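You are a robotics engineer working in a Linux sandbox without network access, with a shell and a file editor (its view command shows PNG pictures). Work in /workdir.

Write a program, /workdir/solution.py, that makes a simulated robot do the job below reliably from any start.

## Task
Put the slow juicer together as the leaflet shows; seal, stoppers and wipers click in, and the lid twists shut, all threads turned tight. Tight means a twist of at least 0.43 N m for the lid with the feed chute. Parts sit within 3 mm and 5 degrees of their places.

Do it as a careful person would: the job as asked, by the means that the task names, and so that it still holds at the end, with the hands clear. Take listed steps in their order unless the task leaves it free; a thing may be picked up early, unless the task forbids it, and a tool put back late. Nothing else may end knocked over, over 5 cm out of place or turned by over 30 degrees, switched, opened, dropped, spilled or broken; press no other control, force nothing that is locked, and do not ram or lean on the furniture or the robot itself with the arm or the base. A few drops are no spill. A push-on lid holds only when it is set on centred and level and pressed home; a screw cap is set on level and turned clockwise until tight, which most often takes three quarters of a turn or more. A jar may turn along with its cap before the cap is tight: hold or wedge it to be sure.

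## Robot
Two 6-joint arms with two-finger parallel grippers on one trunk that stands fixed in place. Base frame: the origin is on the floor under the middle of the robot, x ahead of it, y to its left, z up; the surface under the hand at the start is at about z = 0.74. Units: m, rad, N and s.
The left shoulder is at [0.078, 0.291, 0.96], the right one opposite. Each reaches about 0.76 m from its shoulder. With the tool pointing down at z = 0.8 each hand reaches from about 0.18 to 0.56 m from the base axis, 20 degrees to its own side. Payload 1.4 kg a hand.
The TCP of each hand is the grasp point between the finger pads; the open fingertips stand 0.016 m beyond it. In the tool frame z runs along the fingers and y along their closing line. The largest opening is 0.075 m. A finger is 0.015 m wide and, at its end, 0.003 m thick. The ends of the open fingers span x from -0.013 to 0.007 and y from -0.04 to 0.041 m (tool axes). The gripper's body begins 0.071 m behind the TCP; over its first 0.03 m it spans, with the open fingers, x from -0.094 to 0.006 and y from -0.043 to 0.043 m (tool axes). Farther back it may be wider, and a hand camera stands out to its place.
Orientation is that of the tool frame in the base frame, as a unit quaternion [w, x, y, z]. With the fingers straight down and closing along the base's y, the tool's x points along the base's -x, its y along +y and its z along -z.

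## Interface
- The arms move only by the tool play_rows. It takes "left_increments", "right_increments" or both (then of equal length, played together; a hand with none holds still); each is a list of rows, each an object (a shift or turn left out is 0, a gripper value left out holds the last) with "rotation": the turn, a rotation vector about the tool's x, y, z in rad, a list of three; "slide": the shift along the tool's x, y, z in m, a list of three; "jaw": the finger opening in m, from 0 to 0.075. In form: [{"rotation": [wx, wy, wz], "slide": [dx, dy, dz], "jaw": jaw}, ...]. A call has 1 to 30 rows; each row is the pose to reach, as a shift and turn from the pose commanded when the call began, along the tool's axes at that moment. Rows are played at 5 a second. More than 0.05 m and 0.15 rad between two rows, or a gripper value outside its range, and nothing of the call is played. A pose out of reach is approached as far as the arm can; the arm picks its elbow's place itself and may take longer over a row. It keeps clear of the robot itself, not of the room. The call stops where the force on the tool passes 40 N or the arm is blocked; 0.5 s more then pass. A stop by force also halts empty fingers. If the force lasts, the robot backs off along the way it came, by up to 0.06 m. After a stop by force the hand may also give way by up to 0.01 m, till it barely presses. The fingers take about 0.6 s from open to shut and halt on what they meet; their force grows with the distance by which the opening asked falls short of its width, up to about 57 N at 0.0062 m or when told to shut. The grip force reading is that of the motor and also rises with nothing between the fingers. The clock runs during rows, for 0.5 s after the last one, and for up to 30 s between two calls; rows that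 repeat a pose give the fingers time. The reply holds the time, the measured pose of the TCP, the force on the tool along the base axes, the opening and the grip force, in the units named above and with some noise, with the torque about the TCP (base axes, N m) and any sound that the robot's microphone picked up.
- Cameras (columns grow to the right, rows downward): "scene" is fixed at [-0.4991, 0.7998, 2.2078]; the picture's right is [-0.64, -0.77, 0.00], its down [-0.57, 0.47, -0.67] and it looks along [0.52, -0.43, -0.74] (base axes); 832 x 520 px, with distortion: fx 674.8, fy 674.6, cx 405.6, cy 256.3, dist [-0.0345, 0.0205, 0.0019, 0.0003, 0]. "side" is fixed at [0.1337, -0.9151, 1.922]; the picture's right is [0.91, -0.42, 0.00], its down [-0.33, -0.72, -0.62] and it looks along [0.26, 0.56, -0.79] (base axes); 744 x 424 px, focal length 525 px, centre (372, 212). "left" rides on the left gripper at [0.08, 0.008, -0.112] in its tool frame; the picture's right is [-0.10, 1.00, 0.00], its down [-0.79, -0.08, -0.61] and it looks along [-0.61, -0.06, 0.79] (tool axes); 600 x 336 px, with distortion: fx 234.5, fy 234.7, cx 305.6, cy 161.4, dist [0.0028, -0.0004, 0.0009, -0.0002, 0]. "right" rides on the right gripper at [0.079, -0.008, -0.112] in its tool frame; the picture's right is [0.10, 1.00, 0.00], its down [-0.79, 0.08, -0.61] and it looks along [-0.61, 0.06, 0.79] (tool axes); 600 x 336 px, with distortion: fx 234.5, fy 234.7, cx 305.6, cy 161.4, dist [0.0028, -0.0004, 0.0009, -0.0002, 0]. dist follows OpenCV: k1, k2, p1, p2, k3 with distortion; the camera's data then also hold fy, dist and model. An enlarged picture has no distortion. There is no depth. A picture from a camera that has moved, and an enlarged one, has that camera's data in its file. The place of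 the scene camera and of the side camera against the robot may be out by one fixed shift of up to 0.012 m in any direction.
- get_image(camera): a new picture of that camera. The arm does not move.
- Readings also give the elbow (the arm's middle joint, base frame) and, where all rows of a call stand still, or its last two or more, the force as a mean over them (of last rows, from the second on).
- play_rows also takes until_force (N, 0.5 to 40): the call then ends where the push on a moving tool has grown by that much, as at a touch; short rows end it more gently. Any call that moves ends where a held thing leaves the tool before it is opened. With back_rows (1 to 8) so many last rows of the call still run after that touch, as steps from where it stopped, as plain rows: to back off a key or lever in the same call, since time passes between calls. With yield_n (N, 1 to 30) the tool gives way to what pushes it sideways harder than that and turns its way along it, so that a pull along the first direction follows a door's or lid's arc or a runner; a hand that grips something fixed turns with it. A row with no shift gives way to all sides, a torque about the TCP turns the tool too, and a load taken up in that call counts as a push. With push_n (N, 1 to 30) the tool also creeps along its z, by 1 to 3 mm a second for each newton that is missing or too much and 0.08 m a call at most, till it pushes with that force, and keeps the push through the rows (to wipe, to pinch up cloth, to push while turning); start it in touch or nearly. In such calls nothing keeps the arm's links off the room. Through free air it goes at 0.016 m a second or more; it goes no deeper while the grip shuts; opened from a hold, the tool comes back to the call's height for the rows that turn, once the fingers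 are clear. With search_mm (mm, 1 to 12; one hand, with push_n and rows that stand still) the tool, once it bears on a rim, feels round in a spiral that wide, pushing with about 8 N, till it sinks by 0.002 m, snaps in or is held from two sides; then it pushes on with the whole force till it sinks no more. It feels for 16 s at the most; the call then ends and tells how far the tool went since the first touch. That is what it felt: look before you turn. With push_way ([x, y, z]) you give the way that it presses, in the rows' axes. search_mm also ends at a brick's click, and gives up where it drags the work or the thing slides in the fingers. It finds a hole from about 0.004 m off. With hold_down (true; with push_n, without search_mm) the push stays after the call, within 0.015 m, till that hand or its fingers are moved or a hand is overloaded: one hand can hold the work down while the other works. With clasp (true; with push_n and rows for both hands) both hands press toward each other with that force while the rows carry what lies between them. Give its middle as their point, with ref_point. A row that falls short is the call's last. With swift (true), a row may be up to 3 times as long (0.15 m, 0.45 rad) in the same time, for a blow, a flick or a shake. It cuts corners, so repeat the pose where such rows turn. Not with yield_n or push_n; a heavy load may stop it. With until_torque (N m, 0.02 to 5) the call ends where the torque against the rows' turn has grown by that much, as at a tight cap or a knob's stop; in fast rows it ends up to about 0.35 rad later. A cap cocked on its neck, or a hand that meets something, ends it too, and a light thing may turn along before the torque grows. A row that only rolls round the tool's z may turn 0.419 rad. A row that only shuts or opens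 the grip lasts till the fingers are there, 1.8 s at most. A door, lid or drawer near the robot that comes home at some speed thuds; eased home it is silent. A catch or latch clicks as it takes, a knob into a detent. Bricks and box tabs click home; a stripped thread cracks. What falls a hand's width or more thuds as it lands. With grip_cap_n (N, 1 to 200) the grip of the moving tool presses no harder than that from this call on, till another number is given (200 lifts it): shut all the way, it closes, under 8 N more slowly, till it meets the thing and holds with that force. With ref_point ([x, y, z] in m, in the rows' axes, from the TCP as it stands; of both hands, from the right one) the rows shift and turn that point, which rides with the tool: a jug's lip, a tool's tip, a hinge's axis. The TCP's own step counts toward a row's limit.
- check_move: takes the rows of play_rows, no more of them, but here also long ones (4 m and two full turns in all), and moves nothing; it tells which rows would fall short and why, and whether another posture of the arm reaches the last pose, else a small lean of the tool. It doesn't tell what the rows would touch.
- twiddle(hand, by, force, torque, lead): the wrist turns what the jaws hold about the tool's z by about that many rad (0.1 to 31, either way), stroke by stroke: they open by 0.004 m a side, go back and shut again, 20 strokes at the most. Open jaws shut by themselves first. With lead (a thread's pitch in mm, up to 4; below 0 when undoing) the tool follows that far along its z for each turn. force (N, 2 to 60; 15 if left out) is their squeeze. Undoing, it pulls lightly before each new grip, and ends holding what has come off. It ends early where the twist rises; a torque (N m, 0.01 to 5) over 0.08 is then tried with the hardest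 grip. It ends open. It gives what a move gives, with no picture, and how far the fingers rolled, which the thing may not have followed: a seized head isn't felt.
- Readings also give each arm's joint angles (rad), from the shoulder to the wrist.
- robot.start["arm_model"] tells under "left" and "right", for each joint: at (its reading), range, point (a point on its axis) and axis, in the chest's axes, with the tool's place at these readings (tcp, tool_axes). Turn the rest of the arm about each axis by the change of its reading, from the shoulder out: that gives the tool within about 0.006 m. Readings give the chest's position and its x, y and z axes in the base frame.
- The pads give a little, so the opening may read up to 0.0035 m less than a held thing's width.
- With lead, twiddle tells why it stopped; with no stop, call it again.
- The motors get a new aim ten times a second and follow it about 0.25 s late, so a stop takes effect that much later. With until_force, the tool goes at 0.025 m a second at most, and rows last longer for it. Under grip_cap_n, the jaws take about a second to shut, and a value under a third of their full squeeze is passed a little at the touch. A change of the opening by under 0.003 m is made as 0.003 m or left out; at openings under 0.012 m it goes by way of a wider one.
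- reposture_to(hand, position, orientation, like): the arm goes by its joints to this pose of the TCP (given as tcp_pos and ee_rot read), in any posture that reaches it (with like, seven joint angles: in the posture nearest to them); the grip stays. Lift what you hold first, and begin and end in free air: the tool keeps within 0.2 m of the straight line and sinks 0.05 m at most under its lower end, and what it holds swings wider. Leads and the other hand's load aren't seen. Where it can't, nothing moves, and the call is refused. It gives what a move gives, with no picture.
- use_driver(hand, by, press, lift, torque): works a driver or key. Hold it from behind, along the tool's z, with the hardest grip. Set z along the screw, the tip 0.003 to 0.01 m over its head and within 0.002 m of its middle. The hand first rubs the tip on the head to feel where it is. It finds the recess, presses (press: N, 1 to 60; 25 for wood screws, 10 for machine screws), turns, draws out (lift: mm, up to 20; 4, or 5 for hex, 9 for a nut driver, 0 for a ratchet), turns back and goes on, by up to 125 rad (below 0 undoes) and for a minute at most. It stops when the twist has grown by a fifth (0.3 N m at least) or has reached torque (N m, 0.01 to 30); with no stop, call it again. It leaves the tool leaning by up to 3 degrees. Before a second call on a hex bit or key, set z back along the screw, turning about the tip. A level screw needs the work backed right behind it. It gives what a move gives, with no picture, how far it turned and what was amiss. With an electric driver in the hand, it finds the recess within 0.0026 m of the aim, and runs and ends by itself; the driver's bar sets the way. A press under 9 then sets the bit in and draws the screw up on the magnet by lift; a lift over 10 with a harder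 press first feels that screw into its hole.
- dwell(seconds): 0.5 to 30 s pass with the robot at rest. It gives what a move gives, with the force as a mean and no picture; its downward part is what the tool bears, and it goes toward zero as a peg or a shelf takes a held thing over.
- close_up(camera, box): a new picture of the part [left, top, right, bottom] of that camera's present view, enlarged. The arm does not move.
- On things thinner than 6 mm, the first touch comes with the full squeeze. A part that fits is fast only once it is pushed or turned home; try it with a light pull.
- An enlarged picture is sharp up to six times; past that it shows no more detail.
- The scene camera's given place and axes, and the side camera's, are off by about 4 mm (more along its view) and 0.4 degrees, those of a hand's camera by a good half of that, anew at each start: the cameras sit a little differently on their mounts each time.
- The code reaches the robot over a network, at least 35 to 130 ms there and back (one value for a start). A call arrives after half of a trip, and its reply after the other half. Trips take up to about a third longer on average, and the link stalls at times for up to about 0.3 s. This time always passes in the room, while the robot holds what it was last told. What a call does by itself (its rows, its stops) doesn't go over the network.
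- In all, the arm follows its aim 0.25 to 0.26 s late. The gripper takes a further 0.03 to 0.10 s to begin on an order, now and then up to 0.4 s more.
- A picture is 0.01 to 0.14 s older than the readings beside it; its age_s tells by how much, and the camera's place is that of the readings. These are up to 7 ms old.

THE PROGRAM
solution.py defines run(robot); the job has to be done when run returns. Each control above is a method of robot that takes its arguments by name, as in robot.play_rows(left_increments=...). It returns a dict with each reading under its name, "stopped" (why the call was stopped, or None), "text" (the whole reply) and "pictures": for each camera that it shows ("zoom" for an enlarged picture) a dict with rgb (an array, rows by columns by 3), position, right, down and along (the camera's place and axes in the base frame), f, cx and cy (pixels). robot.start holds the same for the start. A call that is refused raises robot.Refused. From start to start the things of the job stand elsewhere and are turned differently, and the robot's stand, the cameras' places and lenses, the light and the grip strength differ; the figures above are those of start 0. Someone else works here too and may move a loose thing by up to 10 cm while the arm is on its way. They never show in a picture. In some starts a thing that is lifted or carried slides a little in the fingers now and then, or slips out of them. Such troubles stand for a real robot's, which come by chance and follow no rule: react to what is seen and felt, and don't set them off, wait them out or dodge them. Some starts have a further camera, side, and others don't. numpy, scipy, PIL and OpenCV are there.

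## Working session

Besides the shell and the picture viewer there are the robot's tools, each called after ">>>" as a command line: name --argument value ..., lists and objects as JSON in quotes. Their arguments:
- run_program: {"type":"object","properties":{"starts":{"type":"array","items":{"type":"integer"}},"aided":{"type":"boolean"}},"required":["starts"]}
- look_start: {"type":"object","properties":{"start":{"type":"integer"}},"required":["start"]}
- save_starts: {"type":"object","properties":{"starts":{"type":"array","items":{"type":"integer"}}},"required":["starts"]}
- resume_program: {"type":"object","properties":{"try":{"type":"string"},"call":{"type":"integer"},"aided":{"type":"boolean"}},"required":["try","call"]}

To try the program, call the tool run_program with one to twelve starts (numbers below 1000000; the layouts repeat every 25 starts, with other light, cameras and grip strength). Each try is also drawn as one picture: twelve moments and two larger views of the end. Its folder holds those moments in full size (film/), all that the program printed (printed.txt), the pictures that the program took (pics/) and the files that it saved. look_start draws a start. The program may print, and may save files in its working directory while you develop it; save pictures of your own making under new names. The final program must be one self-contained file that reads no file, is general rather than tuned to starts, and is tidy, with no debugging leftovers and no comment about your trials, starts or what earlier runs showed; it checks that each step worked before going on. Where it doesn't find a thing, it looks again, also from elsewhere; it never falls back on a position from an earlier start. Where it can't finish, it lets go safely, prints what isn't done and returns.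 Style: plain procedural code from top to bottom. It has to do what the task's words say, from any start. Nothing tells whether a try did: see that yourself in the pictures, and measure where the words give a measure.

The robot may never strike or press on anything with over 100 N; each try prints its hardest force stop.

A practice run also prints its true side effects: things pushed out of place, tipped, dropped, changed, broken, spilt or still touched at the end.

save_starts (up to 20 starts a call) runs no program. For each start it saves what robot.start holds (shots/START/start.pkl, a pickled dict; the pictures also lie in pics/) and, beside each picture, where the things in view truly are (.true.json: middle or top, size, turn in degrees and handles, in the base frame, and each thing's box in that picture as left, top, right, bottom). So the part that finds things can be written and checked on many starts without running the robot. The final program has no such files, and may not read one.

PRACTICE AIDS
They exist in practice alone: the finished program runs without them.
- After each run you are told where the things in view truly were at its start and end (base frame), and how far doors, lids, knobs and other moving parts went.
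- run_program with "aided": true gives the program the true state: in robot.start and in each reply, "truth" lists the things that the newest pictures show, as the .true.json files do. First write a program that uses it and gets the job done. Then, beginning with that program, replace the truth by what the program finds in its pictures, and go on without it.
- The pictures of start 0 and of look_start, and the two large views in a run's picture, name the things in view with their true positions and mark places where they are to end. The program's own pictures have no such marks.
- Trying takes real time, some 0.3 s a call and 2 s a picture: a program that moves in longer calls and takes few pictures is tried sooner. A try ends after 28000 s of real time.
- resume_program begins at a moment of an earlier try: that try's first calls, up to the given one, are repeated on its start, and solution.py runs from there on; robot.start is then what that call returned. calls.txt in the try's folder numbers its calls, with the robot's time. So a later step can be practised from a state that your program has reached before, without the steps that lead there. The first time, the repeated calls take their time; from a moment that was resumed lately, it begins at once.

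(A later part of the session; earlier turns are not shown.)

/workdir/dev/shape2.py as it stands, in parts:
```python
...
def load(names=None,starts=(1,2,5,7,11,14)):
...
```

```bash
cd /workdir && cat dev/lib0.py && cat dev/env2.py dev/reach.py dev/e_survey.py dev/e2.py dev/e3.py mont.py tools_truth.py
```

```text
import numpy as np, pickle, time, os, cv2
from scipy.spatial.transform import Rotation as Rot
np.set_printoptions(precision=4, suppress=True, linewidth=200)
def rv(v): return Rot.from_rotvec(v).as_matrix()
def lg(R): return Rot.from_matrix(R).as_rotvec()
def T(R=None,p=None):
    M=np.eye(4)
    if R is not None: M[:3,:3]=R
    if p is not None: M[:3,3]=p
    return M
def inv(M): return T(M[:3,:3].T,-M[:3,:3].T@M[:3,3])
def q2R(q): return Rot.from_quat([q[1],q[2],q[3],q[0]]).as_matrix()
def R2q(R):
    x,y,z,w=Rot.from_matrix(R).as_quat(); return [float(w),float(x),float(y),float(z)]
def Rz(a): return rv([0,0,a])
DOWN=np.diag([-1.,1,-1])
def tool(az,tilt,roll=0):
    return Rz(np.radians(az))@rv([0,-np.radians(tilt),0])@DOWN@Rz(np.radians(roll))
def read(r,h): return T(q2R(r[h+'_ee_rot']),r[h+'_tcp_pos'])
class S: pass
LOG=[]
def init(robot):
    S.robot=robot; S.last=robot.start
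    S.cmd={h:read(robot.start,h) for h in('left','right')}
    LOG.append(('start',None,robot.start))
def call(name,**kw):
    t=time.time()
    r=getattr(S.robot,name)(**kw)
    if 'left_tcp_pos' in r or 'right_tcp_pos' in r: S.last=r
    r['wall']=time.time()-t
    r['cmd']={h:S.cmd[h].copy() for h in S.cmd}
    LOG.append((name,kw,r)); return r
def rows_to(h,G,step=0.04,astep=0.12,jaw=None):
    D=inv(S.cmd[h])@G; w=lg(D[:3,:3]); d=D[:3,3]
    n=max(1,int(np.ceil(max(np.linalg.norm(d)/step,np.linalg.norm(w)/astep))))
    rows=[{'slide':(d*k/n).tolist(),'rotation':(w*k/n).tolist()} for k in range(1,n+1)]
    if jaw is not None:
        for r in rows: r['jaw']=jaw
    return rows
def move(h,G,step=0.04,astep=0.12,jaw=None,hold=0,**kw):
    while True:
        rows=rows_to(h,G,step,astep,jaw); more=len(rows)>30-hold
        rows=rows[:30-hold]
        if not more: rows=rows+[rows[-1]]*hold
        S.cmd[h]=S.cmd[h]@T(rv(rows[-1]['rotation']),rows[-1]['slide'])
        r=call('play_rows',**{h+'_increments':rows},**kw)
        if r['stopped']:
            print('STOP',r['stopped']); S.cmd[h]=read(r,h); return r
        if not more: return r
def err(h,G=None):
    G=S.cmd[h] if G is None else G
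    M=read(S.last,h); return np.r_[(M[:3,3]-G[:3,3])*1000,np.degrees(lg(M[:3,:3]@G[:3,:3].T))].round(1)
def snap(cam,box=None):
    if box is None: return call('get_image',camera=cam)['pictures'][cam]
    return call('close_up',camera=cam,box=[int(b) for b in box])['pictures']['zoom']
def dump(): pickle.dump(LOG,open('log.pkl','wb'))
def things(r=None):
    return {t['name']:t for t in (r or S.robot.start)['truth']}
def mosaic(cam,box,z=6):
    p0=S.robot.start['pictures'][cam]; H,W=p0['rgb'].shape[:2]
    w,h=int(np.ceil(W/z)),int(np.ceil(H/z)); tiles=[]
    for y in range(box[1],box[3],h-6):
        for x in range(box[0],box[2],w-6):
            x=min(x,W-w); y=min(y,H-h)
            tiles.append(snap(cam,[x,y,x+w,y+h]))
    f=tiles[0]['f']; cx=max(t['cx']*f/t['f'] for t in tiles); cy=max(t['cy']*f/t['f'] for t in tiles)
    Wd=int(max(cx+(t['rgb'].shape[1]-t['cx'])*f/t['f'] for t in tiles)); Hd=int(max(cy+(t['rgb'].shape[0]-t['cy'])*f/t['f'] for t in tiles))
    out=np.zeros((Hd,Wd,3),np.uint8)
    for t in tiles:
        s=f/t['f']; A=np.array([[s,0,cx-s*t['cx']],[0,s,cy-s*t['cy']]])
        m=cv2.warpAffine(np.ones(t['rgb'].shape[:2],np.uint8)*255,A,(Wd,Hd))==255
        out[m]=cv2.warpAffine(t['rgb'],A,(Wd,Hd),flags=cv2.INTER_CUBIC,borderMode=cv2.BORDER_REPLICATE)[m]
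    p=dict(tiles[0]); p.update(rgb=out,cx=cx,cy=cy); return p
SH={'left':np.array([0.06,0.3,0.96]),'right':np.array([0.06,-0.3,0.96])}
LO=np.array([-2.5,-1.5359,0.26,-1.5359,-1.5359,-2.0595]); HI=np.array([2.5,2.0595,3.054,1.5359,1.5359,2.0595])
def Ry(a): return rv([0,a,0])
def Rx(a): return rv([a,0,0])
def fk(h,q):
    R1=Rz(q[0]); p=SH[h]+R1@[0.02,0,0]
    R2=R1@Ry(q[1]); e=p+R2@[0,0,0.264]
    R3=R2@Ry(q[2]); w=e+R3@[-0.06,0,0.245]
    R4=R3@Ry(q[3]); c=w+R4@[0,0,0.0739]
    R=R4@Rx(q[4])@Rz(q[5])
    return T(R,c+R@[0.044,0,0.1664])
def ik(h,G):
    R=G[:3,:3]; c=G[:3,3]-R@[0.044,0,0.1664]-SH[h]
    a=np.arctan2(c[1],c[0]); L=Rz(-a)@R
    q5=-np.arcsin(np.clip(L[1,2],-1,1)); s=np.arctan2(L[0,2],L[2,2])%(2*np.pi)
    M=(Ry(s)@Rx(q5)).T@L; q6=np.arctan2(M[1,0],M[0,0])
    u=np.hypot(c[0],c[1])-0.02-0.0739*np.sin(s); v=c[2]-0.0739*np.cos(s)
    l2=np.hypot(0.06,0.245); k=(u*u+v*v-0.264**2-l2**2)/(2*0.264*l2)
    if abs(k)>1: return None
    b=np.arccos(k); q2=np.arctan2(u,v)-np.arctan2(l2*np.sin(b),0.264+l2*np.cos(b)); q3=b+np.arctan2(0.06,0.245)
    return np.array([a,q2,q3,s-q2-q3,q5,q6])
def ok(h,G,m=0.03):
    q=ik(h,G); return q is not None and np.all(q>LO+m) and np.all(q<HI-m)
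def qread(r,h):
    q=np.array(r[h+'_joint angles']); s=-1 if h=='left' else 1
    return np.array([s*q[0],q[1],q[3],q[4],s*(q[5]-np.pi/2),s*q[6]])
def azim(h,p): return np.degrees(np.arctan2(p[1]-SH[h][1],p[0]-SH[h][0]))
def show(h,tag=''):
    r=S.last; print(tag,'t',r['t'],'p',r[h+'_tcp_pos'],'err',err(h),'F',r[h+'_ft_force'],'M',r[h+'_moment'],'jaw',r[h+'_opening'],r[h+'_gripper_force'],r['stopped'] or '',[ (k,v) for k,v in r.items() if not k.startswith(('left_','right_','chest')) and k not in('t','text','truth','pictures','wall','cmd','stopped') and 'joints allow' not in k] or '')
def jaw(h,w,n=1,**kw): return call('play_rows',**{h+'_increments':[{'jaw':w}]*n},**kw)
def proj(p,X):
    X=np.asarray(X,float)-p['position']; z=X@p['along']
    return np.stack([p['cx']+p['f']*(X@p['right'])/z,p['cy']+p['f']*(X@p['down'])/z],-1)
def zoom_at(cam,X,z=6):
    p0=S.robot.start['pictures'][cam]; H,W=p0['rgb'].shape[:2]
    if cam in SH:
        C=inv(read(S.robot.start,cam)); M=read(S.last,cam)@C
        p0=dict(p0); p0['position']=M[:3,:3]@p0['position']+M[:3,3]
        for k in('right','down','along'): p0[k]=M[:3,:3]@p0[k]
    u,v=proj(p0,X); w,h=int(np.ceil(W/z)),int(np.ceil(H/z))
    x=int(np.clip(u-w/2,0,W-w)); y=int(np.clip(v-h/2,0,H-h))
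    return snap(cam,[x,y,x+w,y+h])
def mount(h):
    p=S.robot.start['pictures'][h]
    return inv(read(S.robot.start,h))@T(np.array([p['right'],p['down'],p['along']]).T,p['position'])
def view_pose(h,X,d,tilt,daz=0,up=18):
    C=mount(h); R=tool(azim(h,X)+daz,tilt); Rc=R@C[:3,:3]
    ray=Rc@[0,-np.sin(np.radians(up)),np.cos(np.radians(up))]
    return T(R,np.array(X)-d*ray-R@C[:3,3])
def hop(h,G,z=0.96):
    A=S.cmd[h].copy(); B=G.copy(); A[2,3]=max(A[2,3],z); B[2,3]=max(B[2,3],z)
    for P in (A,B):
        if P[2,3]>(S.cmd[h] if P is A else G)[2,3]+1e-4 and ok(h,P): move(h,P)
    return move(h,G)
def ray(p,u,v): return p['along']+p['right']*(u-p['cx'])/p['f']+p['down']*(v-p['cy'])/p['f']
def on_z(p,u,v,z):
    d=ray(p,u,v); return p['position']+d*(z-p['position'][2])/d[2]
def play(paths,**kw):
    n=max(len(p) for p in paths.values()); args={}
    for h,p in paths.items():
        p=list(p)+[p[-1]]*(n-len(p)); I=inv(S.cmd[h])
        args[h+'_increments']=[{'slide':(I@G)[:3,3].tolist(),'rotation':lg((I@G)[:3,:3]).tolist()} for G in p]; S.cmd[h]=p[-1]
    r=call('play_rows',**args,**kw)
    for h in paths:
        if r['stopped'] or h+' hand out of reach' in r['text']:
            print('SHORT/STOP',r['stopped'],[v for k,v in r.items() if 'reach' in k]); S.cmd[h]=read(r,h)
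    return r
def jpath(h,G):
    a,b=ik(h,S.cmd[h]),ik(h,G)
    for n in range(1,60):
        P=[fk(h,a+(b-a)*k/n) for k in range(n+1)]
        if all(np.linalg.norm(p[:3,3]-q[:3,3])<0.045 and np.linalg.norm(lg(p[:3,:3].T@q[:3,:3]))<0.14 for p,q in zip(P,P[1:])): return P[1:]
def qe(h): return np.degrees(ik(h,read(S.last,h))-ik(h,S.cmd[h])).round(2)
import pickle,sys,time,json,os
os.environ['OMP_NUM_THREADS']=os.environ['OPENBLAS_NUM_THREADS']='1'
sys.path.insert(0,'/workdir')
from mont import mont
import glob
for f in sorted(glob.glob('/workdir/src/*.py')): exec(compile(open(f).read(),f,'exec'))
np.set_printoptions(precision=3, suppress=True, linewidth=200)
PIXEL_ORIGIN=0.0
_s=open('/workdir/dev/env.py').read(); exec(_s[_s.index('NAMES='):])
from tools_truth import truth
exec(open('/workdir/dev/env2.py').read())
def study(s,mode):
    tr=truth(s); PLACE.clear(); PARENT.clear(); PLACE.update(truth_poses(tr)); out=[]
    for n,m in PLACE.items():
        if n not in('brush','base'): m[2,3]=max(m[2,3],MAT)
    PLACE['lid']=standing([PLACE['funnel'][0,3],PLACE['funnel'][1,3]+0.14,MAT])
    b=PLACE['base']; w=(PLACE['wiper 1'][:3,3]+PLACE['wiper 2'][:3,3])/2; edge=w[0]-0.08; yaw=heading(b[:3,0])
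    if mode=='pull': PLACE['base']=standing([max(edge+0.16,0.37),0.02,TABLE],yaw if abs(abs(yaw)-1.57)<.3 else round(yaw/np.pi)*np.pi)
    if mode=='turn': PLACE['base']=standing([max(edge+0.09,0.30),b[1,3]+np.clip(0.02-b[1,3],-.015,.015),TABLE],-np.pi/2)
    if mode=='diag': PLACE['base']=standing([max(edge+0.15,0.34),b[1,3]+np.clip(0.02-b[1,3],-.025,.025),TABLE],-np.pi/4 if abs(yaw)<2 else -3*np.pi/4)
    t=time.time()
    for n in os.environ.get("N","").split(",") if os.environ.get("N") else SEATS:
        h='left' if PLACE[n][1,3]>0 else 'right'
        A=station(h,n,PLACE[n],0.04,0.005); B=seat_station(h,n); r=best_pair(n,A,B,SYMMETRY.get(n,10))
        if r is None:
            r2=best_pair(n,B,B,10); r3=best_pair(n,A,A,10)
            out.append('  '+('P' if r3 is None else '-')+('S' if r2 is None else '-')+'    ')
        else: out.append(f"{GRIPS[n]['tilt'][r[1]]/DEG:4.0f}/{r[0]:3.1f}")
        PLACE[n]=seat_of(n)
    b=PLACE['base']; print(f'{s:2d} {mode:5s} {b[0,3]:.2f} {b[1,3]:5.2f} {heading(b[:3,0])/DEG:5.0f}',''.join(out),f'{time.time()-t:.1f}s')
print(' '*26,''.join(f'{n[:7]:8s}' for n in SEATS))
for mode in sys.argv[1:]:
    for s in range(20): study(s,mode)
def run(robot):
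    init(robot); out={'start':robot.start,'fixed':[],'hand':[]}
    seen={}
    def note(r):
        for t in r['truth']: seen[(t['name'],tuple(t['centre']))]=t
    note(robot.start)
    def both(x,y,z,az,tilt,roll=0):
        P={h:jpath(h,T(tool(s*az,tilt,s*roll),[x,s*y,z])) for h,s in(('left',1),('right',-1))}
        return play({h:p+[p[-1]]*3 for h,p in P.items()})
    def strip(r): return {k:v for k,v in r.items() if k not in('pictures','truth','text')}
    def fixed(tag):
        for c in('scene','side'):
            if c not in robot.start['pictures']: continue
            p=robot.start['pictures'][c]; H,W=p['rgb'].shape[:2]
            uv=proj(p,[[x,y,z] for x in(0.19,0.85) for y in(-0.68,0.62) for z in(0.74,0.86)])
            b=[int(max(0,uv[:,0].min())),int(max(0,uv[:,1].min())),int(min(W,uv[:,0].max())),int(min(H,uv[:,1].max()))]
            z=max(1.0,min(3,1.0/(p['f']/np.linalg.norm(p['position']-[0.45,0,0.76])/1000)))
            out['fixed'].append((tag,c,mosaic(c,b,z),strip(S.last))); note(LOG[-1][2])
    for k,ps in enumerate([(0.27,0.36,0.98,0,-8),(0.47,0.40,0.97,10,14),(0.30,0.15,1.02,-35,10),(0.44,0.17,1.0,25,25),(0.40,0.52,0.97,-35,22),(0.27,0.45,1.04,5,25)]):
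        both(*ps); r=call('dwell',seconds=0.5)
        for h in SH:
            out['hand'].append((k,h,[snap(h,b) for b in([10,0,310,168],[290,0,590,168],[150,100,450,268])],strip(r))); note(LOG[-1][2])
        if k==2: fixed('in')
    both(0.10,0.56,1.0,80,0); fixed('out')
    out['truth']=list(seen.values()); out['zoom']=[]
    for t in out['truth']:
        for c in('scene','side'):
            if c in robot.start['pictures'] and t['size'][0]>0.04: out['zoom'].append((t,c,zoom_at(c,t['centre'],6 if t['size'][0]<0.3 else 3.5)))
    pickle.dump(out,open('survey.pkl','wb'))
def run(robot):
    init(robot); out=[]
    Q={}
    def cmd(ways,**kw):
        r=play({h:[fk(h,q) for q in w] for h,w in ways.items()},**kw)
        for h,w in ways.items(): Q[h]=w[-1]
        return r
    def rec(tag,tgt=None):
        out.append((tag,{h:(Q[h].copy(),ik(h,read(S.last,h)),None if tgt is None else tgt[h].copy(),S.last[h+'_ft_force'],S.last[h+'_moment']) for h in SH},S.last['t']))
    P={h:jpath(h,T(tool(-s*40,25),[0.33,s*0.13,1.0])) for h,s in(('left',1),('right',-1))}
    play(P); Q.update({h:ik(h,S.cmd[h]) for h in SH}); rec('arrive')
    for k in range(3): call('dwell',seconds=0.7); rec('dwell')
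    D=np.radians(1)
    for sg in(1,-1,1):
        for k in range(9):
            cmd({h:[Q[h]+sg*0.35*D]*2 for h in SH}); rec('step')
    rng=np.random.default_rng(1); q0={h:Q[h].copy() for h in SH}; B=np.array([.4,.9,-.9,.6,.4,.5])*D
    for mode in('d1','d2','d3'):
        for k in range(4):
            tg={h:q0[h]+rng.uniform(-1,1,6)*0.6*D for h in SH}
            if mode=='d1': pat=[(-1)**i*2.0*(1-i/12) for i in range(12)]
            if mode=='d2': pat=[(-1)**(i//2)*1.6*(1-(i//2)/8) for i in range(12)]
            if mode=='d3': pat=[(-1)**i*3.5*(1-i/14) for i in range(14)]
            cmd({h:[tg[h]+a*B for a in pat]+[tg[h]]*2 for h in SH}); rec(mode,tg)
    pickle.dump(out,open('out.pkl','wb'))
    play({'right':jpath('right',T(tool(-20,0),[0.27,-0.4,1.0]))})
    h='left'; c=np.array(things()['juicer motor base']['centre']); p=c+[-0.025,0.022,0]; p[2]=0.95; G=T(tool(azim(h,p),30),p)
    play({h:jpath(h,G)}); jaw(h,0.0); txt=[]
    def down(): 
        G2=S.cmd[h].copy(); G2[2,3]-=0.08; r=move(h,G2,step=0.005,until_force=6); txt.append(r['text']); Q[h]=ik(h,S.cmd[h]); rec('touch')
    def up():
        play({h:[G]*3} if np.linalg.norm(G[:3,3]-S.cmd[h][:3,3])<0.04 else {h:jpath(h,G)}); Q[h]=ik(h,G); rec('up')
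    down(); G0=S.cmd[h].copy()
    for k in range(1,8):
        G2=G0.copy(); G2[2,3]-=0.006*k; cmd({h:[ik(h,G2)]*3}); rec('push')
    up()
    for F in(8,20):
        down(); r=call('play_rows',left_increments=[{}]*12,push_n=F,push_way=(S.cmd[h][:3,:3].T@[0,0,-1]).tolist(),hold_down=True); txt.append(r['text']); rec(f'pushn{F}')
        r=call('dwell',seconds=0.5); rec('dw'); 
        r=call('play_rows',left_increments=[{'slide':(S.cmd[h][:3,:3].T@[0,0,0.04]).tolist()}]*3); txt.append(r['text']); rec('lift')
        r=call('reposture_to',hand=h,position=G[:3,3].tolist(),orientation=R2q(G[:3,:3])); txt.append(r['text']); S.cmd[h]=G; Q[h]=ik(h,G); rec('repost')
        pickle.dump(out,open('out.pkl','wb')); open('txt.txt','w').write('\n\n'.join(txt))
    down(); r=call('play_rows',left_increments=[{}]*5,push_n=10,search_mm=4,push_way=(S.cmd[h][:3,:3].T@[0,0,-1]).tolist()); txt.append(r['text']); rec('search')
    r=call('play_rows',left_increments=[{'slide':(S.cmd[h][:3,:3].T@[0,0,0.04]).tolist()}]*3); txt.append(r['text']); rec('lift')
    pickle.dump(out,open('out.pkl','wb')); open('txt.txt','w').write('\n\n'.join(txt))

def run(robot):
    init(robot); out=[]
    def cmd(ways): return play({h:[fk(h,q) for q in w] for h,w in ways.items()})
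    D=np.radians(1); rng=np.random.default_rng(int(robot.start['left_tcp_pos'][0]*1e4))
    B=np.array([.4,.9,-.9,.6,.4,.5])*D; B2=np.array([.5,.7,-.7,.7,.7,.7])*D
    alt=lambda a: [(-1)**i*x for i,x in enumerate(a)]
    modes={'none':[0*B],'d1':[a*B for a in alt(np.linspace(2,0.17,12))],'e8':[a*B2 for a in alt(np.linspace(2.2,0.6,8))],'e6':[a*B2 for a in alt(np.linspace(2.0,0.7,6))],
      'e4':[a*B2 for a in alt(np.linspace(2.0,0.8,4))],'f8':[a*B2 for a in alt(np.linspace(1.5,0.5,8))],'g12':[a*B2 for a in alt(np.linspace(1.6,0.5,12))],
      'c8':[a*B2 for a in alt(np.linspace(1.3,1.0,8))],'p8':[a*np.abs(B2)*[1,1,1,-1,-1,1] for a in alt(np.linspace(1.8,0.5,8))]}
    P={h:jpath(h,T(tool(-s*40,25),[0.33,s*0.13,1.02])) for h,s in(('left',1),('right',-1))}
    play(P); q0={h:ik(h,S.cmd[h]) for h in SH}
    for k in range(7):
        for mode,pat in modes.items():
            tg={h:q0[h]+rng.uniform(-1,1,6)*1.0*D for h in SH}
            cmd({h:[tg[h]+a for a in pat]+[tg[h]] for h in SH})
            out+=[(mode,h,np.degrees(ik(h,read(S.last,h))-tg[h]),err(h)) for h in SH]
    pickle.dump(out,open('out.pkl','wb'))
import sys,cv2,numpy as np
def mont(ims,cols,out=None,scale=1):
    ims=[cv2.resize(i,None,fx=scale,fy=scale,interpolation=cv2.INTER_AREA if scale<1 else cv2.INTER_CUBIC) if scale!=1 else i for i in ims]
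    h=max(i.shape[0] for i in ims); w=max(i.shape[1] for i in ims)
    rows=(len(ims)+cols-1)//cols
    M=np.zeros((rows*h,cols*w,3),np.uint8)
    for k,i in enumerate(ims):
        if i.ndim==2: i=cv2.cvtColor(i,cv2.COLOR_GRAY2BGR)
        M[k//cols*h:k//cols*h+i.shape[0],k%cols*w:k%cols*w+i.shape[1]]=i
    if out: cv2.imwrite(out,M)
    return M
if __name__=='__main__':
    out,cols,scale=sys.argv[1],int(sys.argv[2]),float(sys.argv[3])
    ims=[]
    for f in sys.argv[4:]:
        i=cv2.imread(f); cv2.putText(i,f[-28:],(5,18),0,0.6,(0,255,255),2); ims.append(i)
    mont(ims,cols,out,scale)
import json,glob,collections,sys
def truth(s):
    d={}
    for cam in ['scene','side','left','right']:
        try: t=json.load(open(f'shots/{s}/pics/000_{cam}.true.json'))['things']
        except FileNotFoundError: continue
        for x in t:
            d[(x['name'],tuple(x['centre']))]=x
    return list(d.values())
if __name__=='__main__':
    by=collections.defaultdict(list)
    for s in range(20):
        for x in truth(s): by[x['name']].append((s,x))
    for n,l in by.items():
        print(n, l[0][1]['size'], set(tuple(x['size']) for s,x in l))
        print('   '+' | '.join(f"{s}:{x['centre'][0]:.3f},{x['centre'][1]:.3f},{x['centre'][2]:.3f} {x['yaw']:.0f}"+(f" T{x['tilt']}" if x['tilt'] else '') for s,x in l))
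```

```bash
cd /workdir && cat dev/env.py && sed -n '/^CELL/,$p' old/30_fit_v1.py && cat dev/align.py dev/armfit.py
```

```text
import pickle,sys,time,json,os
sys.path.insert(0,'/workdir')
from mont import mont
for f in('00_head','10_solids','25_robot','30_fit'): exec(open(f'/workdir/src/{f}.py').read())
np.set_printoptions(precision=3, suppress=True, linewidth=200)
exec(open('/workdir/dev/params.py').read())
if os.path.exists('/workdir/dev/P.json'): P.update(json.load(open('/workdir/dev/P.json')))
PARTS=build(P); PIXEL_ORIGIN=0.0
NAMES={'juicer motor base':'base','juice beaker':'beaker','foam sieve':'sieve','pulp cup':'cup','cleaning brush':'brush','juicing drum':'drum','wiper frame':'frame','steel strainer':'strainer','auger':'auger','feed funnel':'funnel','food pusher':'pusher','shaft seal':'seal','juice stopper':'juice stopper','pulp stopper':'pulp stopper','lid':'lid'}
def campose(p):
    R=np.array([p['right'],p['down'],p['along']]).T; u,s,v=np.linalg.svd(R); return pose(u@v,p['position'])
def truth_poses(tr):
    out={}; w=0
    for t in tr:
        n=NAMES.get(t['name'])
        if n is None: w+=1; n=f'wiper {w}'
        c=np.array(t['centre']); R=turn(Z*t['yaw']*DEG); mid=np.array([0,0,t['size'][2]/2])
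        if n=='brush': R=R@np.array([[0,-1,0],[0,0,-1],[1,0,0.]]); mid=np.array([0.004,0,0.0625])
        if n=='base': mid[1]=0.003
        if n=='drum': mid[1]=0.005
        if n=='lid': mid[2]=0.032
        out[n]=pose(R,c-R@mid)
    return out
def draw(shot,names,crop=True,size=450,label='',raw=False):
    im=shot['rgb'][...,::-1].copy(); pts=[]
    for n in names:
        s=scan(shot,n,0.002)
        if s: pts.append((s['pixels'],match(s,0)[3]))
    if not pts: return np.zeros((size,size,3),np.uint8)
    a=np.vstack([p for p,w in pts]); c=(a.min(0)+a.max(0))/2; r=(a.max(0)-a.min(0)).max()/2*1.12+6
    if not crop: c=shot['size']/2; r=c.max()
    k=size/(2*r); A=np.array([[k,0,size/2-k*c[0]],[0,k,size/2-k*c[1]]]); im=cv2.warpAffine(im,A,(size,size),flags=cv2.INTER_CUBIC)
    for p,w in [] if raw else pts:
        for q,x in zip(p@A[:,:2].T+A[:,2],w): cv2.circle(im,(int(q[0]*16),int(q[1]*16)),17,(255,255,0) if x>0.3 else (0,0,255),-1,cv2.LINE_AA,4)
    if sh_flip(shot): im=im[::-1,::-1].copy()
    cv2.putText(im,label,(4,14),0,0.5,(255,0,255),2); return im
def rd(r,h): q=r[h+'_ee_rot']; return pose(Rotation.from_quat([*q[1:],q[0]]).as_matrix(),r[h+'_tcp_pos'])
def saveP(): json.dump(P,open('/workdir/dev/P.json','w'))
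def add_robot(sh,r,campose_,own=None):
    for h in HANDS:
        M=rd(r,h); mine=h==own
        sol=hand_solids(M,r[h+'_opening'])+([] if mine else [(LENS,M)]+arm_solids(h,joints(h,M)[0]))
        sh['robot']+=[(p,np.linalg.inv(m)@campose_,0.001 if mine else 0.012) for p,m in sol]
def sh_flip(shot): return where(shot['camera'])[2,1]>0
CELL = 0.072
GRID = np.c_[(np.mgrid[:24, :24].reshape(2, -1).T - 11.5) * CELL / 24, np.zeros(576)]


def sweep(shot, name, m):
    """How well the part's outline agrees with the picture when it is moved from m over a patch of the table."""
    PLACE[name] = m
    camera = where(shot['camera'])
    pixel, depth = project(shot, middle(name))
    scale = shot['f'] / max(depth, 0.05)
    if depth < 0.1 or (np.abs(pixel - shot['size'] / 2) > shot['size'] / 2 + 0.02 * scale).any():
        return np.zeros(len(GRID))
    points, _, normals = edge_points(shot, name, others=False, framed=False)
    pick = np.linspace(0, len(points) - 1, 70).astype(int)
    p = apply(inverse(camera) @ m, points[pick]).astype(np.float32) + (GRID @ camera[:3, :3]).astype(np.float32)[:, None]
    shrink = int(np.clip(round(2.5 * MM * scale), 1, 6))
    at = p[..., :2] / p[..., 2:] * (shot['f'] / shrink) + ((shot['centre'] + 0.5) / shrink - 0.5).astype(np.float32)
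    return agreement(shot, at, normals[pick], shrink)
exec(open('/workdir/dev/shape.py').read())
FP={n:PARTS.pop(n) for n in('finger+','finger-')}
def mount_of(h,zs,r):
    PARTS.update(FP); keep=dict(PLACE); PLACE.clear(); F=list(FP)
    PLACE['cam']=inverse(rd(r,h))@campose(zs[2]); PLACE['cam'][2,3]+=1; a=dict(PLACE)
    PLACE['finger+']=pose(None,[0,0.0375,1]); PLACE['finger-']=pose(None,[0,-0.0375,1])
    sh=make_shot(zs[2],'cam'); d,sc=best_shift(sh,F,0.006); PLACE['cam']=shifted(PLACE['cam'],-d)
    fit([(sh,n) for n in F],{'cam':spread(2.2,0.15)},(2,1,0.4,0),a); m=shifted(PLACE['cam'],-Z)
    PLACE.clear(); PLACE.update(keep)
    for n in FP: PARTS.pop(n)
    return m
def align(s):
    d=pickle.load(open(f'/workdir/runs/009_start{s}/survey.pkl','rb'))
    sc=scene_from(d['truth'],[]); parts=list(PLACE); free=sc['free']; anchor=sc['anchor']; views=[]
    mounts={}
    for h in HANDS:
        ms=[mount_of(h,zs,r) for k,hh,zs,r in d['hand'] if hh==h]
        mounts[h]=pose(Rotation.from_matrix([m[:3,:3] for m in ms]).mean().as_matrix(),np.median([m[:3,3] for m in ms],0))
    for tag,c,p,r in d['fixed']:
        sh=make_shot(p,c); add_robot(sh,r,campose(p))
        if c not in PLACE:
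            anchor[c]=PLACE[c]=campose(p); free[c]=spread(10,0.6); slide_camera(sh,parts,0.04); fit([(sh,n) for n in parts],{c:free[c]},(4,2,1),anchor)
        if tag=='out': views+=[(sh,n) for n in parts]; rout=r
    for t,c,p in d['zoom']:
        n=NAMES[t['name']]
        if n in parts: sh=make_shot(p,c); add_robot(sh,rout,campose(p)); views.append((sh,n))
    recs=[]
    for k,h,zs,r in d['hand']:
        c=f'{h}{k}'; anchor[c]=PLACE[c]=rd(r,h)@mounts[h]; free[c]=spread(8,4); shs=[make_shot(z,c) for z in zs]
        for sh in shs: add_robot(sh,r,PLACE[c],h)
        vs=[(sh,n) for sh in shs for n in parts if len(edge_points(sh,n)[0])>12]
        best=None; C0=PLACE[c]
        for roll in(-2.5,0,2.5):
          for sh in shs:
            names=[n for x,n in vs if x is sh]
            if not names: continue
            PLACE[c]=turned(C0,C0[:3,2]*roll*DEG,C0[:3,3]); names.sort(key=lambda n:-len(edge_points(sh,n)[0])); slide_camera(sh,names,0.045)
            su,cov=fit(vs,{c:free[c]},(4,2,1),anchor); q=(su[:,0]*su[:,1]).sum()/su[:,1].sum()
            if best is None or q>best[0]: best=(q,PLACE[c])
        if best is None: continue
        PLACE[c]=best[1]; views+=vs; recs.append((k,h,c,r,best[0]))
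    su,cov=fit(views,free,(1,0.5,0),anchor); out=[]
    for k,h,c,r,q in recs:
        out.append(dict(s=s,k=k,h=h,read=rd(r,h),cmd=r['cmd'][h],true=PLACE[c]@inverse(mounts[h]),cam=PLACE[c],mount=mounts[h],cov=cov[c],q=q,r=r))
        M=out[-1]['true']; R=rd(r,h); print(s,h,k,round(q,2),((M[:3,3]-R[:3,3])*1000).round(1),(turn_of(M@inverse(R))/DEG).round(2),'sd',np.sqrt(np.trace(cov[c][:3,:3])*1e6).round(1))
    # cropped views for shape work
    V=[]
    for (sh,n),x in zip(views,su):
        px=edge_points(sh,n)[1]
        if len(px)<25 or sh['f']/norm(middle(n)-where(sh['camera'])[:3,3])<1200: continue
        a=np.maximum(px.min(0)-25,0).astype(int); b=(px.max(0)+25).astype(int)
        V.append((dict(rgb=sh['rgb'][a[1]:b[1],a[0]:b[0]].copy(),f=sh['f'],cx=sh['centre'][0]-a[0],cy=sh['centre'][1]-a[1]),sh['camera'],[(1 if p is FINGERS[1] else -1 if p is FINGERS[-1] else 'PALM' if p is PALM else 'LENS' if p is LENS else 'LINK',m,g) for p,m,g in sh['robot']],n,sh['grain']))
    pickle.dump(dict(hands=out,place=dict(PLACE),free=free,anchor=anchor,views=V),open(f'/workdir/dev/al{s}.pkl','wb'))
for s in sys.argv[1:]: align(int(s))
exec(open('/workdir/dev/env.py').read())
R=[x for s in(1,2,5,7,11,14) for x in pickle.load(open(f'dev/al{s}.pkl','rb'))['hands'] if not(x['s']==1 and x['h']=='right' and x['k']==1)]
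AX=(2,1,1,1,0,2)
def jac(h,q):
    F=links(h,q); p=F[-1][:3,3]
    return np.array([np.r_[np.cross(f[:3,a],p-f[:3,3]),f[:3,a]] for f,a in zip(F,AX)]).T,F
def grav(h,q):
    J,F=jac(h,q); tau=np.zeros(6)
    for i,(m,c) in {1:(1.5,[0,0,0.13]),2:(1.0,[-0.05,0,0.12]),3:(0.45,[0,0,0.05]),5:(1.0,[0,0,0.07])}.items():
        p=apply(F[i],np.array(c))
        for j in range(i+1): tau[j]+=np.cross(p-F[j][:3,3],-Z*m*9.81)@F[j][:3,AX[j]]
    return tau
for x in R:
    x['q']=joints(x['h'],x['read'])[0]; x['J'],F=jac(x['h'],x['q']); x['tau']=grav(x['h'],x['q'])
    x['e']=np.r_[x['true'][:3,3]-x['read'][:3,3],turn_of(x['true']@inverse(x['read']))]
    x['dq']=np.linalg.solve(x['J'],x['e'])
if __name__=='__main__':
  for x in R:
    if x['s'] in(2,7,14): print(x['s'],x['h'][0],x['k'],(x['dq']/DEG).round(2),(x['q']/DEG).round(0),x['tau'].round(1),((joints(x['h'],x['cmd'])[0]-x['q'])/DEG).round(1))
```

View /workdir/v/leaf.png

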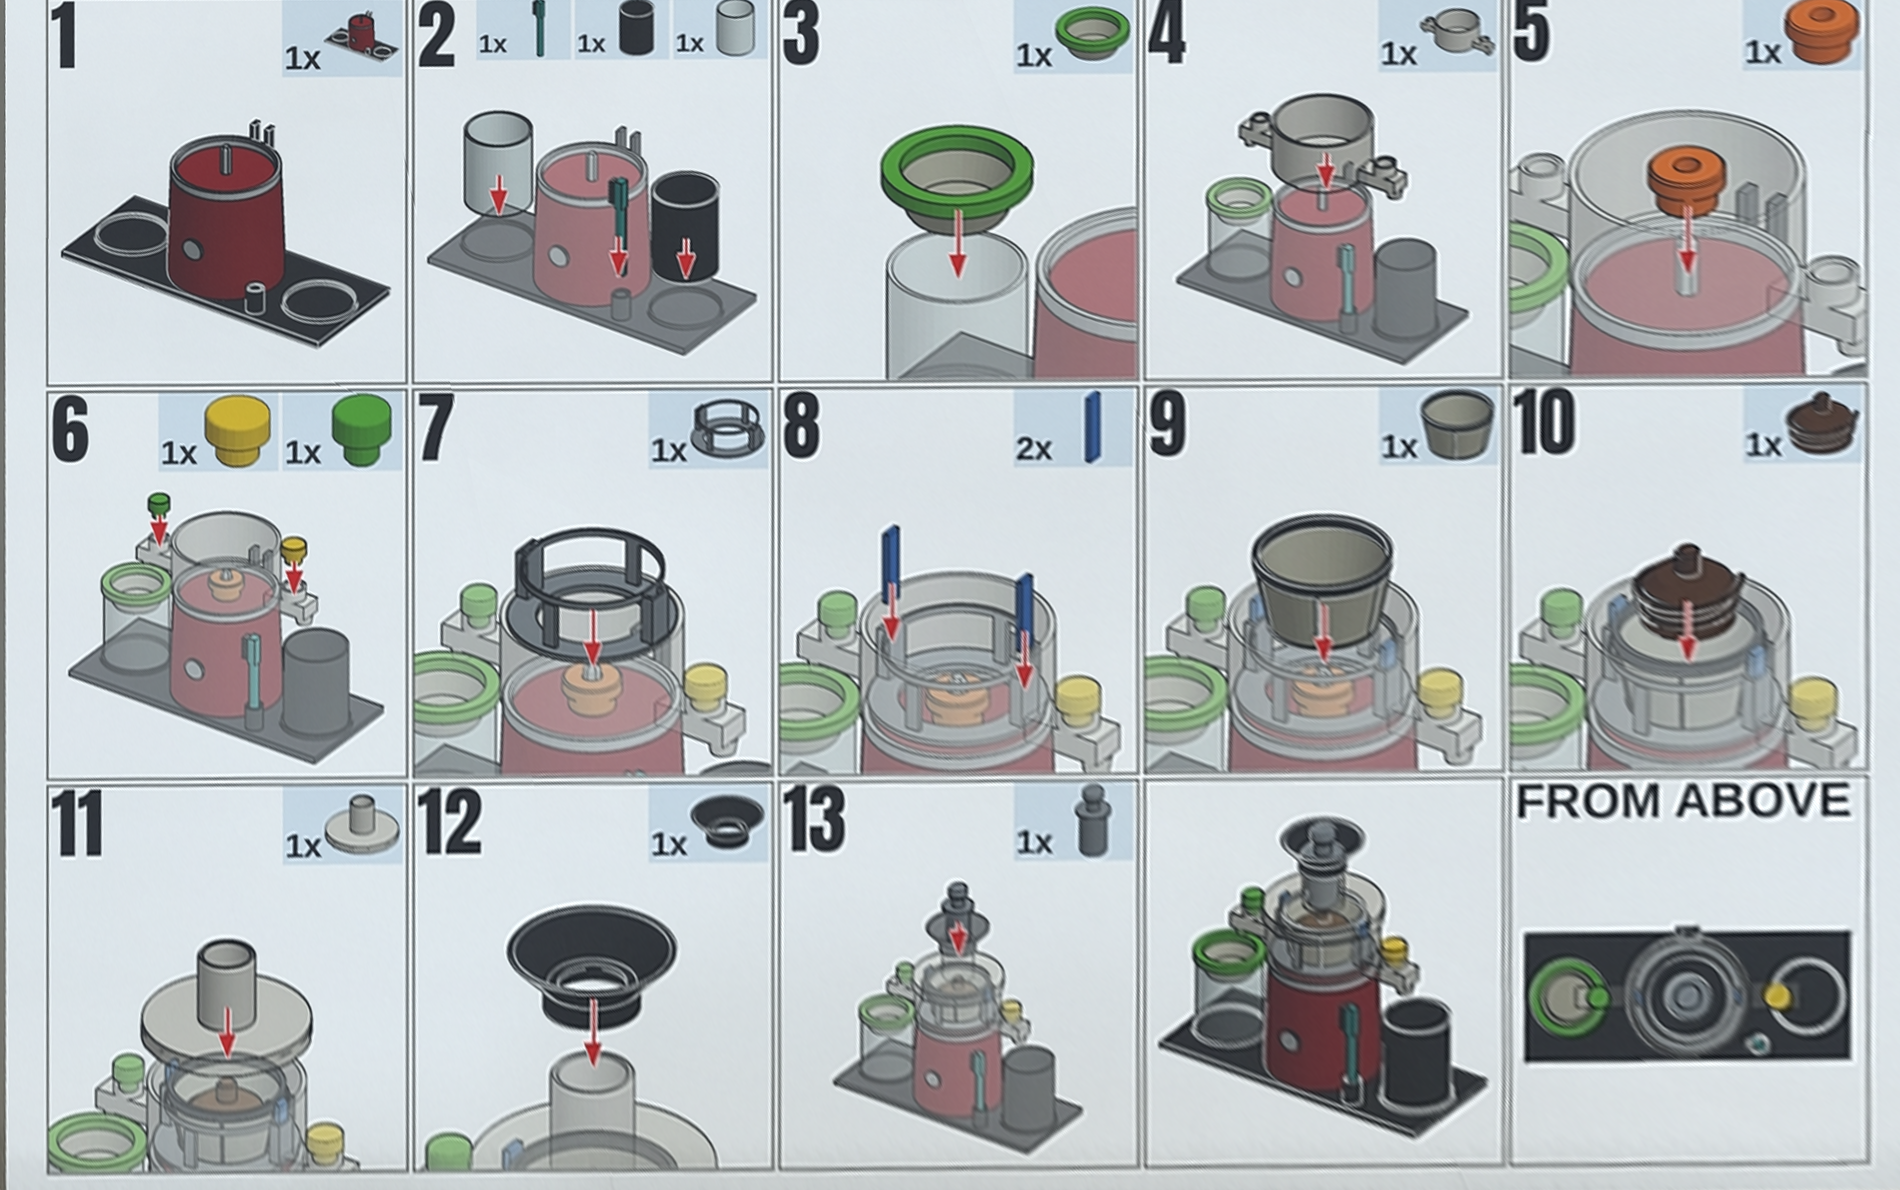

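View /workdir/start0/pics/000_scene.png

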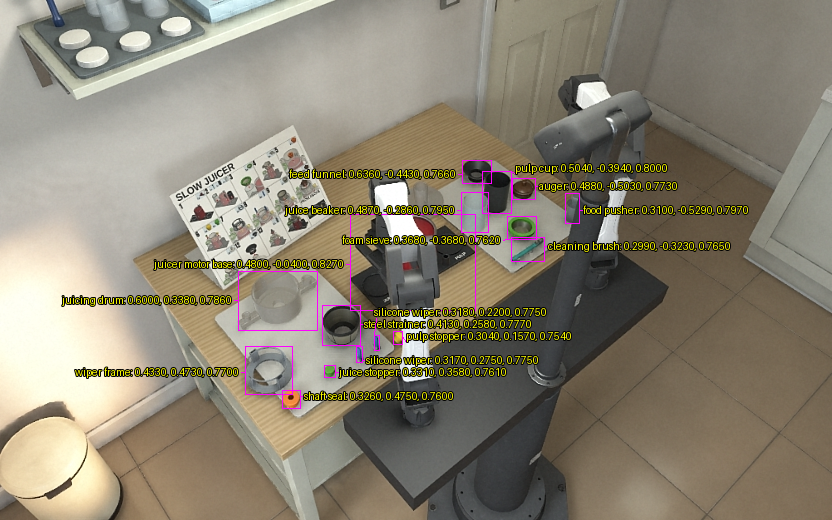

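```bash
cd /workdir && python3 - <<'E'
import pickle,numpy as np
d=pickle.load(open('runs/009_start2/survey.pkl','rb'))
k,h,zs,r=d['hand'][0]
print({a:b for a,b in r.items() if a.startswith('left')})
print({a:b for a,b in zs[0].items() if a!='rgb'},zs[0]['rgb'].shape)
print({a:b for a,b in d['start']['pictures']['scene'].items() if a!='rgb'})
print([ (t['name'],t['size']) for t in d['truth']])
E
ls runs; head -c 600 runs/009_start2/calls.txt; sed -n 1,40p dev/shape.py | grep -n "def " ; nproc; free -m
```

```text
{'left_tcp_pos': [0.27, 0.3602, 0.9796], 'left_ee_rot': [-0.072, 0.0, 0.997, -0.006], 'left_ft_force': [2.3, 1.4, 1.0], 'left_mean force': [2.67, 0.95, 1.13], 'left_moment': [-0.05, 0.03, -0.04], 'left_opening': 0.0749, 'left_gripper_force': 0.0, 'left_joint angles': [-0.22, 0.087, 0.0, 1.772, 1.428, 1.59, -0.22], 'left_elbow': [0.1019, 0.309, 1.223]}
{'position': array([0.2072, 0.3692, 1.1016]), 'right': array([ 0.0966,  0.995 , -0.0267]), 'down': array([ 0.8667, -0.0709,  0.4938]), 'along': array([ 0.4894, -0.0709, -0.8691]), 'f': 463.4, 'cx': 586.5, 'cy': 318.7, 'age_s': 0.042} (332, 600, 3)
{'position': array([0.7021, 0.7349, 1.5021]), 'right': array([-0.9183,  0.3959,  0.    ]), 'down': array([ 0.2694,  0.6248, -0.7328]), 'along': array([-0.2901, -0.6729, -0.6804]), 'f': 474.2, 'cx': 405.6, 'cy': 256.3, 'fy': 474.0, 'dist': array([-0.0345,  0.0205,  0.0019,  0.0003,  0.    ]), 'model': 'radial', 'age_s': 0.022}
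[('juicer motor base', [0.35, 0.146, 0.175]), ('juice beaker', [0.076, 0.076, 0.095]), ('foam sieve', [0.082, 0.08, 0.029]), ('pulp cup', [0.076, 0.076, 0.105]), ('cleaning brush', [0.02, 0.012, 0.125]), ('juicing drum', [0.242, 0.14, 0.076]), ('wiper frame', [0.118, 0.118, 0.045]), ('steel strainer', [0.095, 0.095, 0.058]), ('auger', [0.07, 0.07, 0.05]), ('feed funnel', [0.093, 0.093, 0.036]), ('food pusher', [0.047, 0.047, 0.098]), ('shaft seal', [0.042, 0.04, 0.025]), ('juice stopper', [0.025, 0.025, 0.026]), ('pulp stopper', [0.03, 0.03, 0.026]), ('silicone wiper', [0.005, 0.012, 0.054]), ('silicone wiper', [0.005, 0.012, 0.054])]
002_start0
003_start0
004_start2
005_start4
006_start4
007_start13
008_start13
009_start1
009_start11
009_start14
009_start2
009_start5
009_start7
010_start13
011_start13
012_start13
012_start14
013_start13
014_start13
014_start14
1 2.0 s play_rows
2 3.1 s dwell
3 3.2 s close_up
4 3.3 s close_up
5 3.4 s close_up
6 3.5 s close_up
7 3.7 s close_up
8 3.8 s close_up
9 6.0 s play_rows
10 7.1 s dwell
11 7.2 s close_up
12 7.3 s close_up
13 7.4 s close_up
14 7.5 s close_up
15 7.7 s close_up
16 7.8 s close_up
17 10.8 s play_rows
18 11.9 s dwell
19 12.0 s close_up
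20 12.1 s close_up
21 12.3 s close_up
22 12.4 s close_up
23 12.5 s close_up
24 12.6 s close_up
25 12.7 s close_up
26 12.9 s close_up
27 13.0 s close_up
28 13.1 s close_up
29 13.6 s close_up
30 13.7 s close_up
31 13.8 s close_up
32 13.9 s close_up
33 14.0 s close_up
34 14:def shape_step(scenes,width,P0,sig,keys,quiet=True):
32:def scene_from(truth,pics):
2
               total        used        free      shared  buff/cache   available
Mem:            3984         404        3570          13         230        3579
Swap:              0           0           0
```

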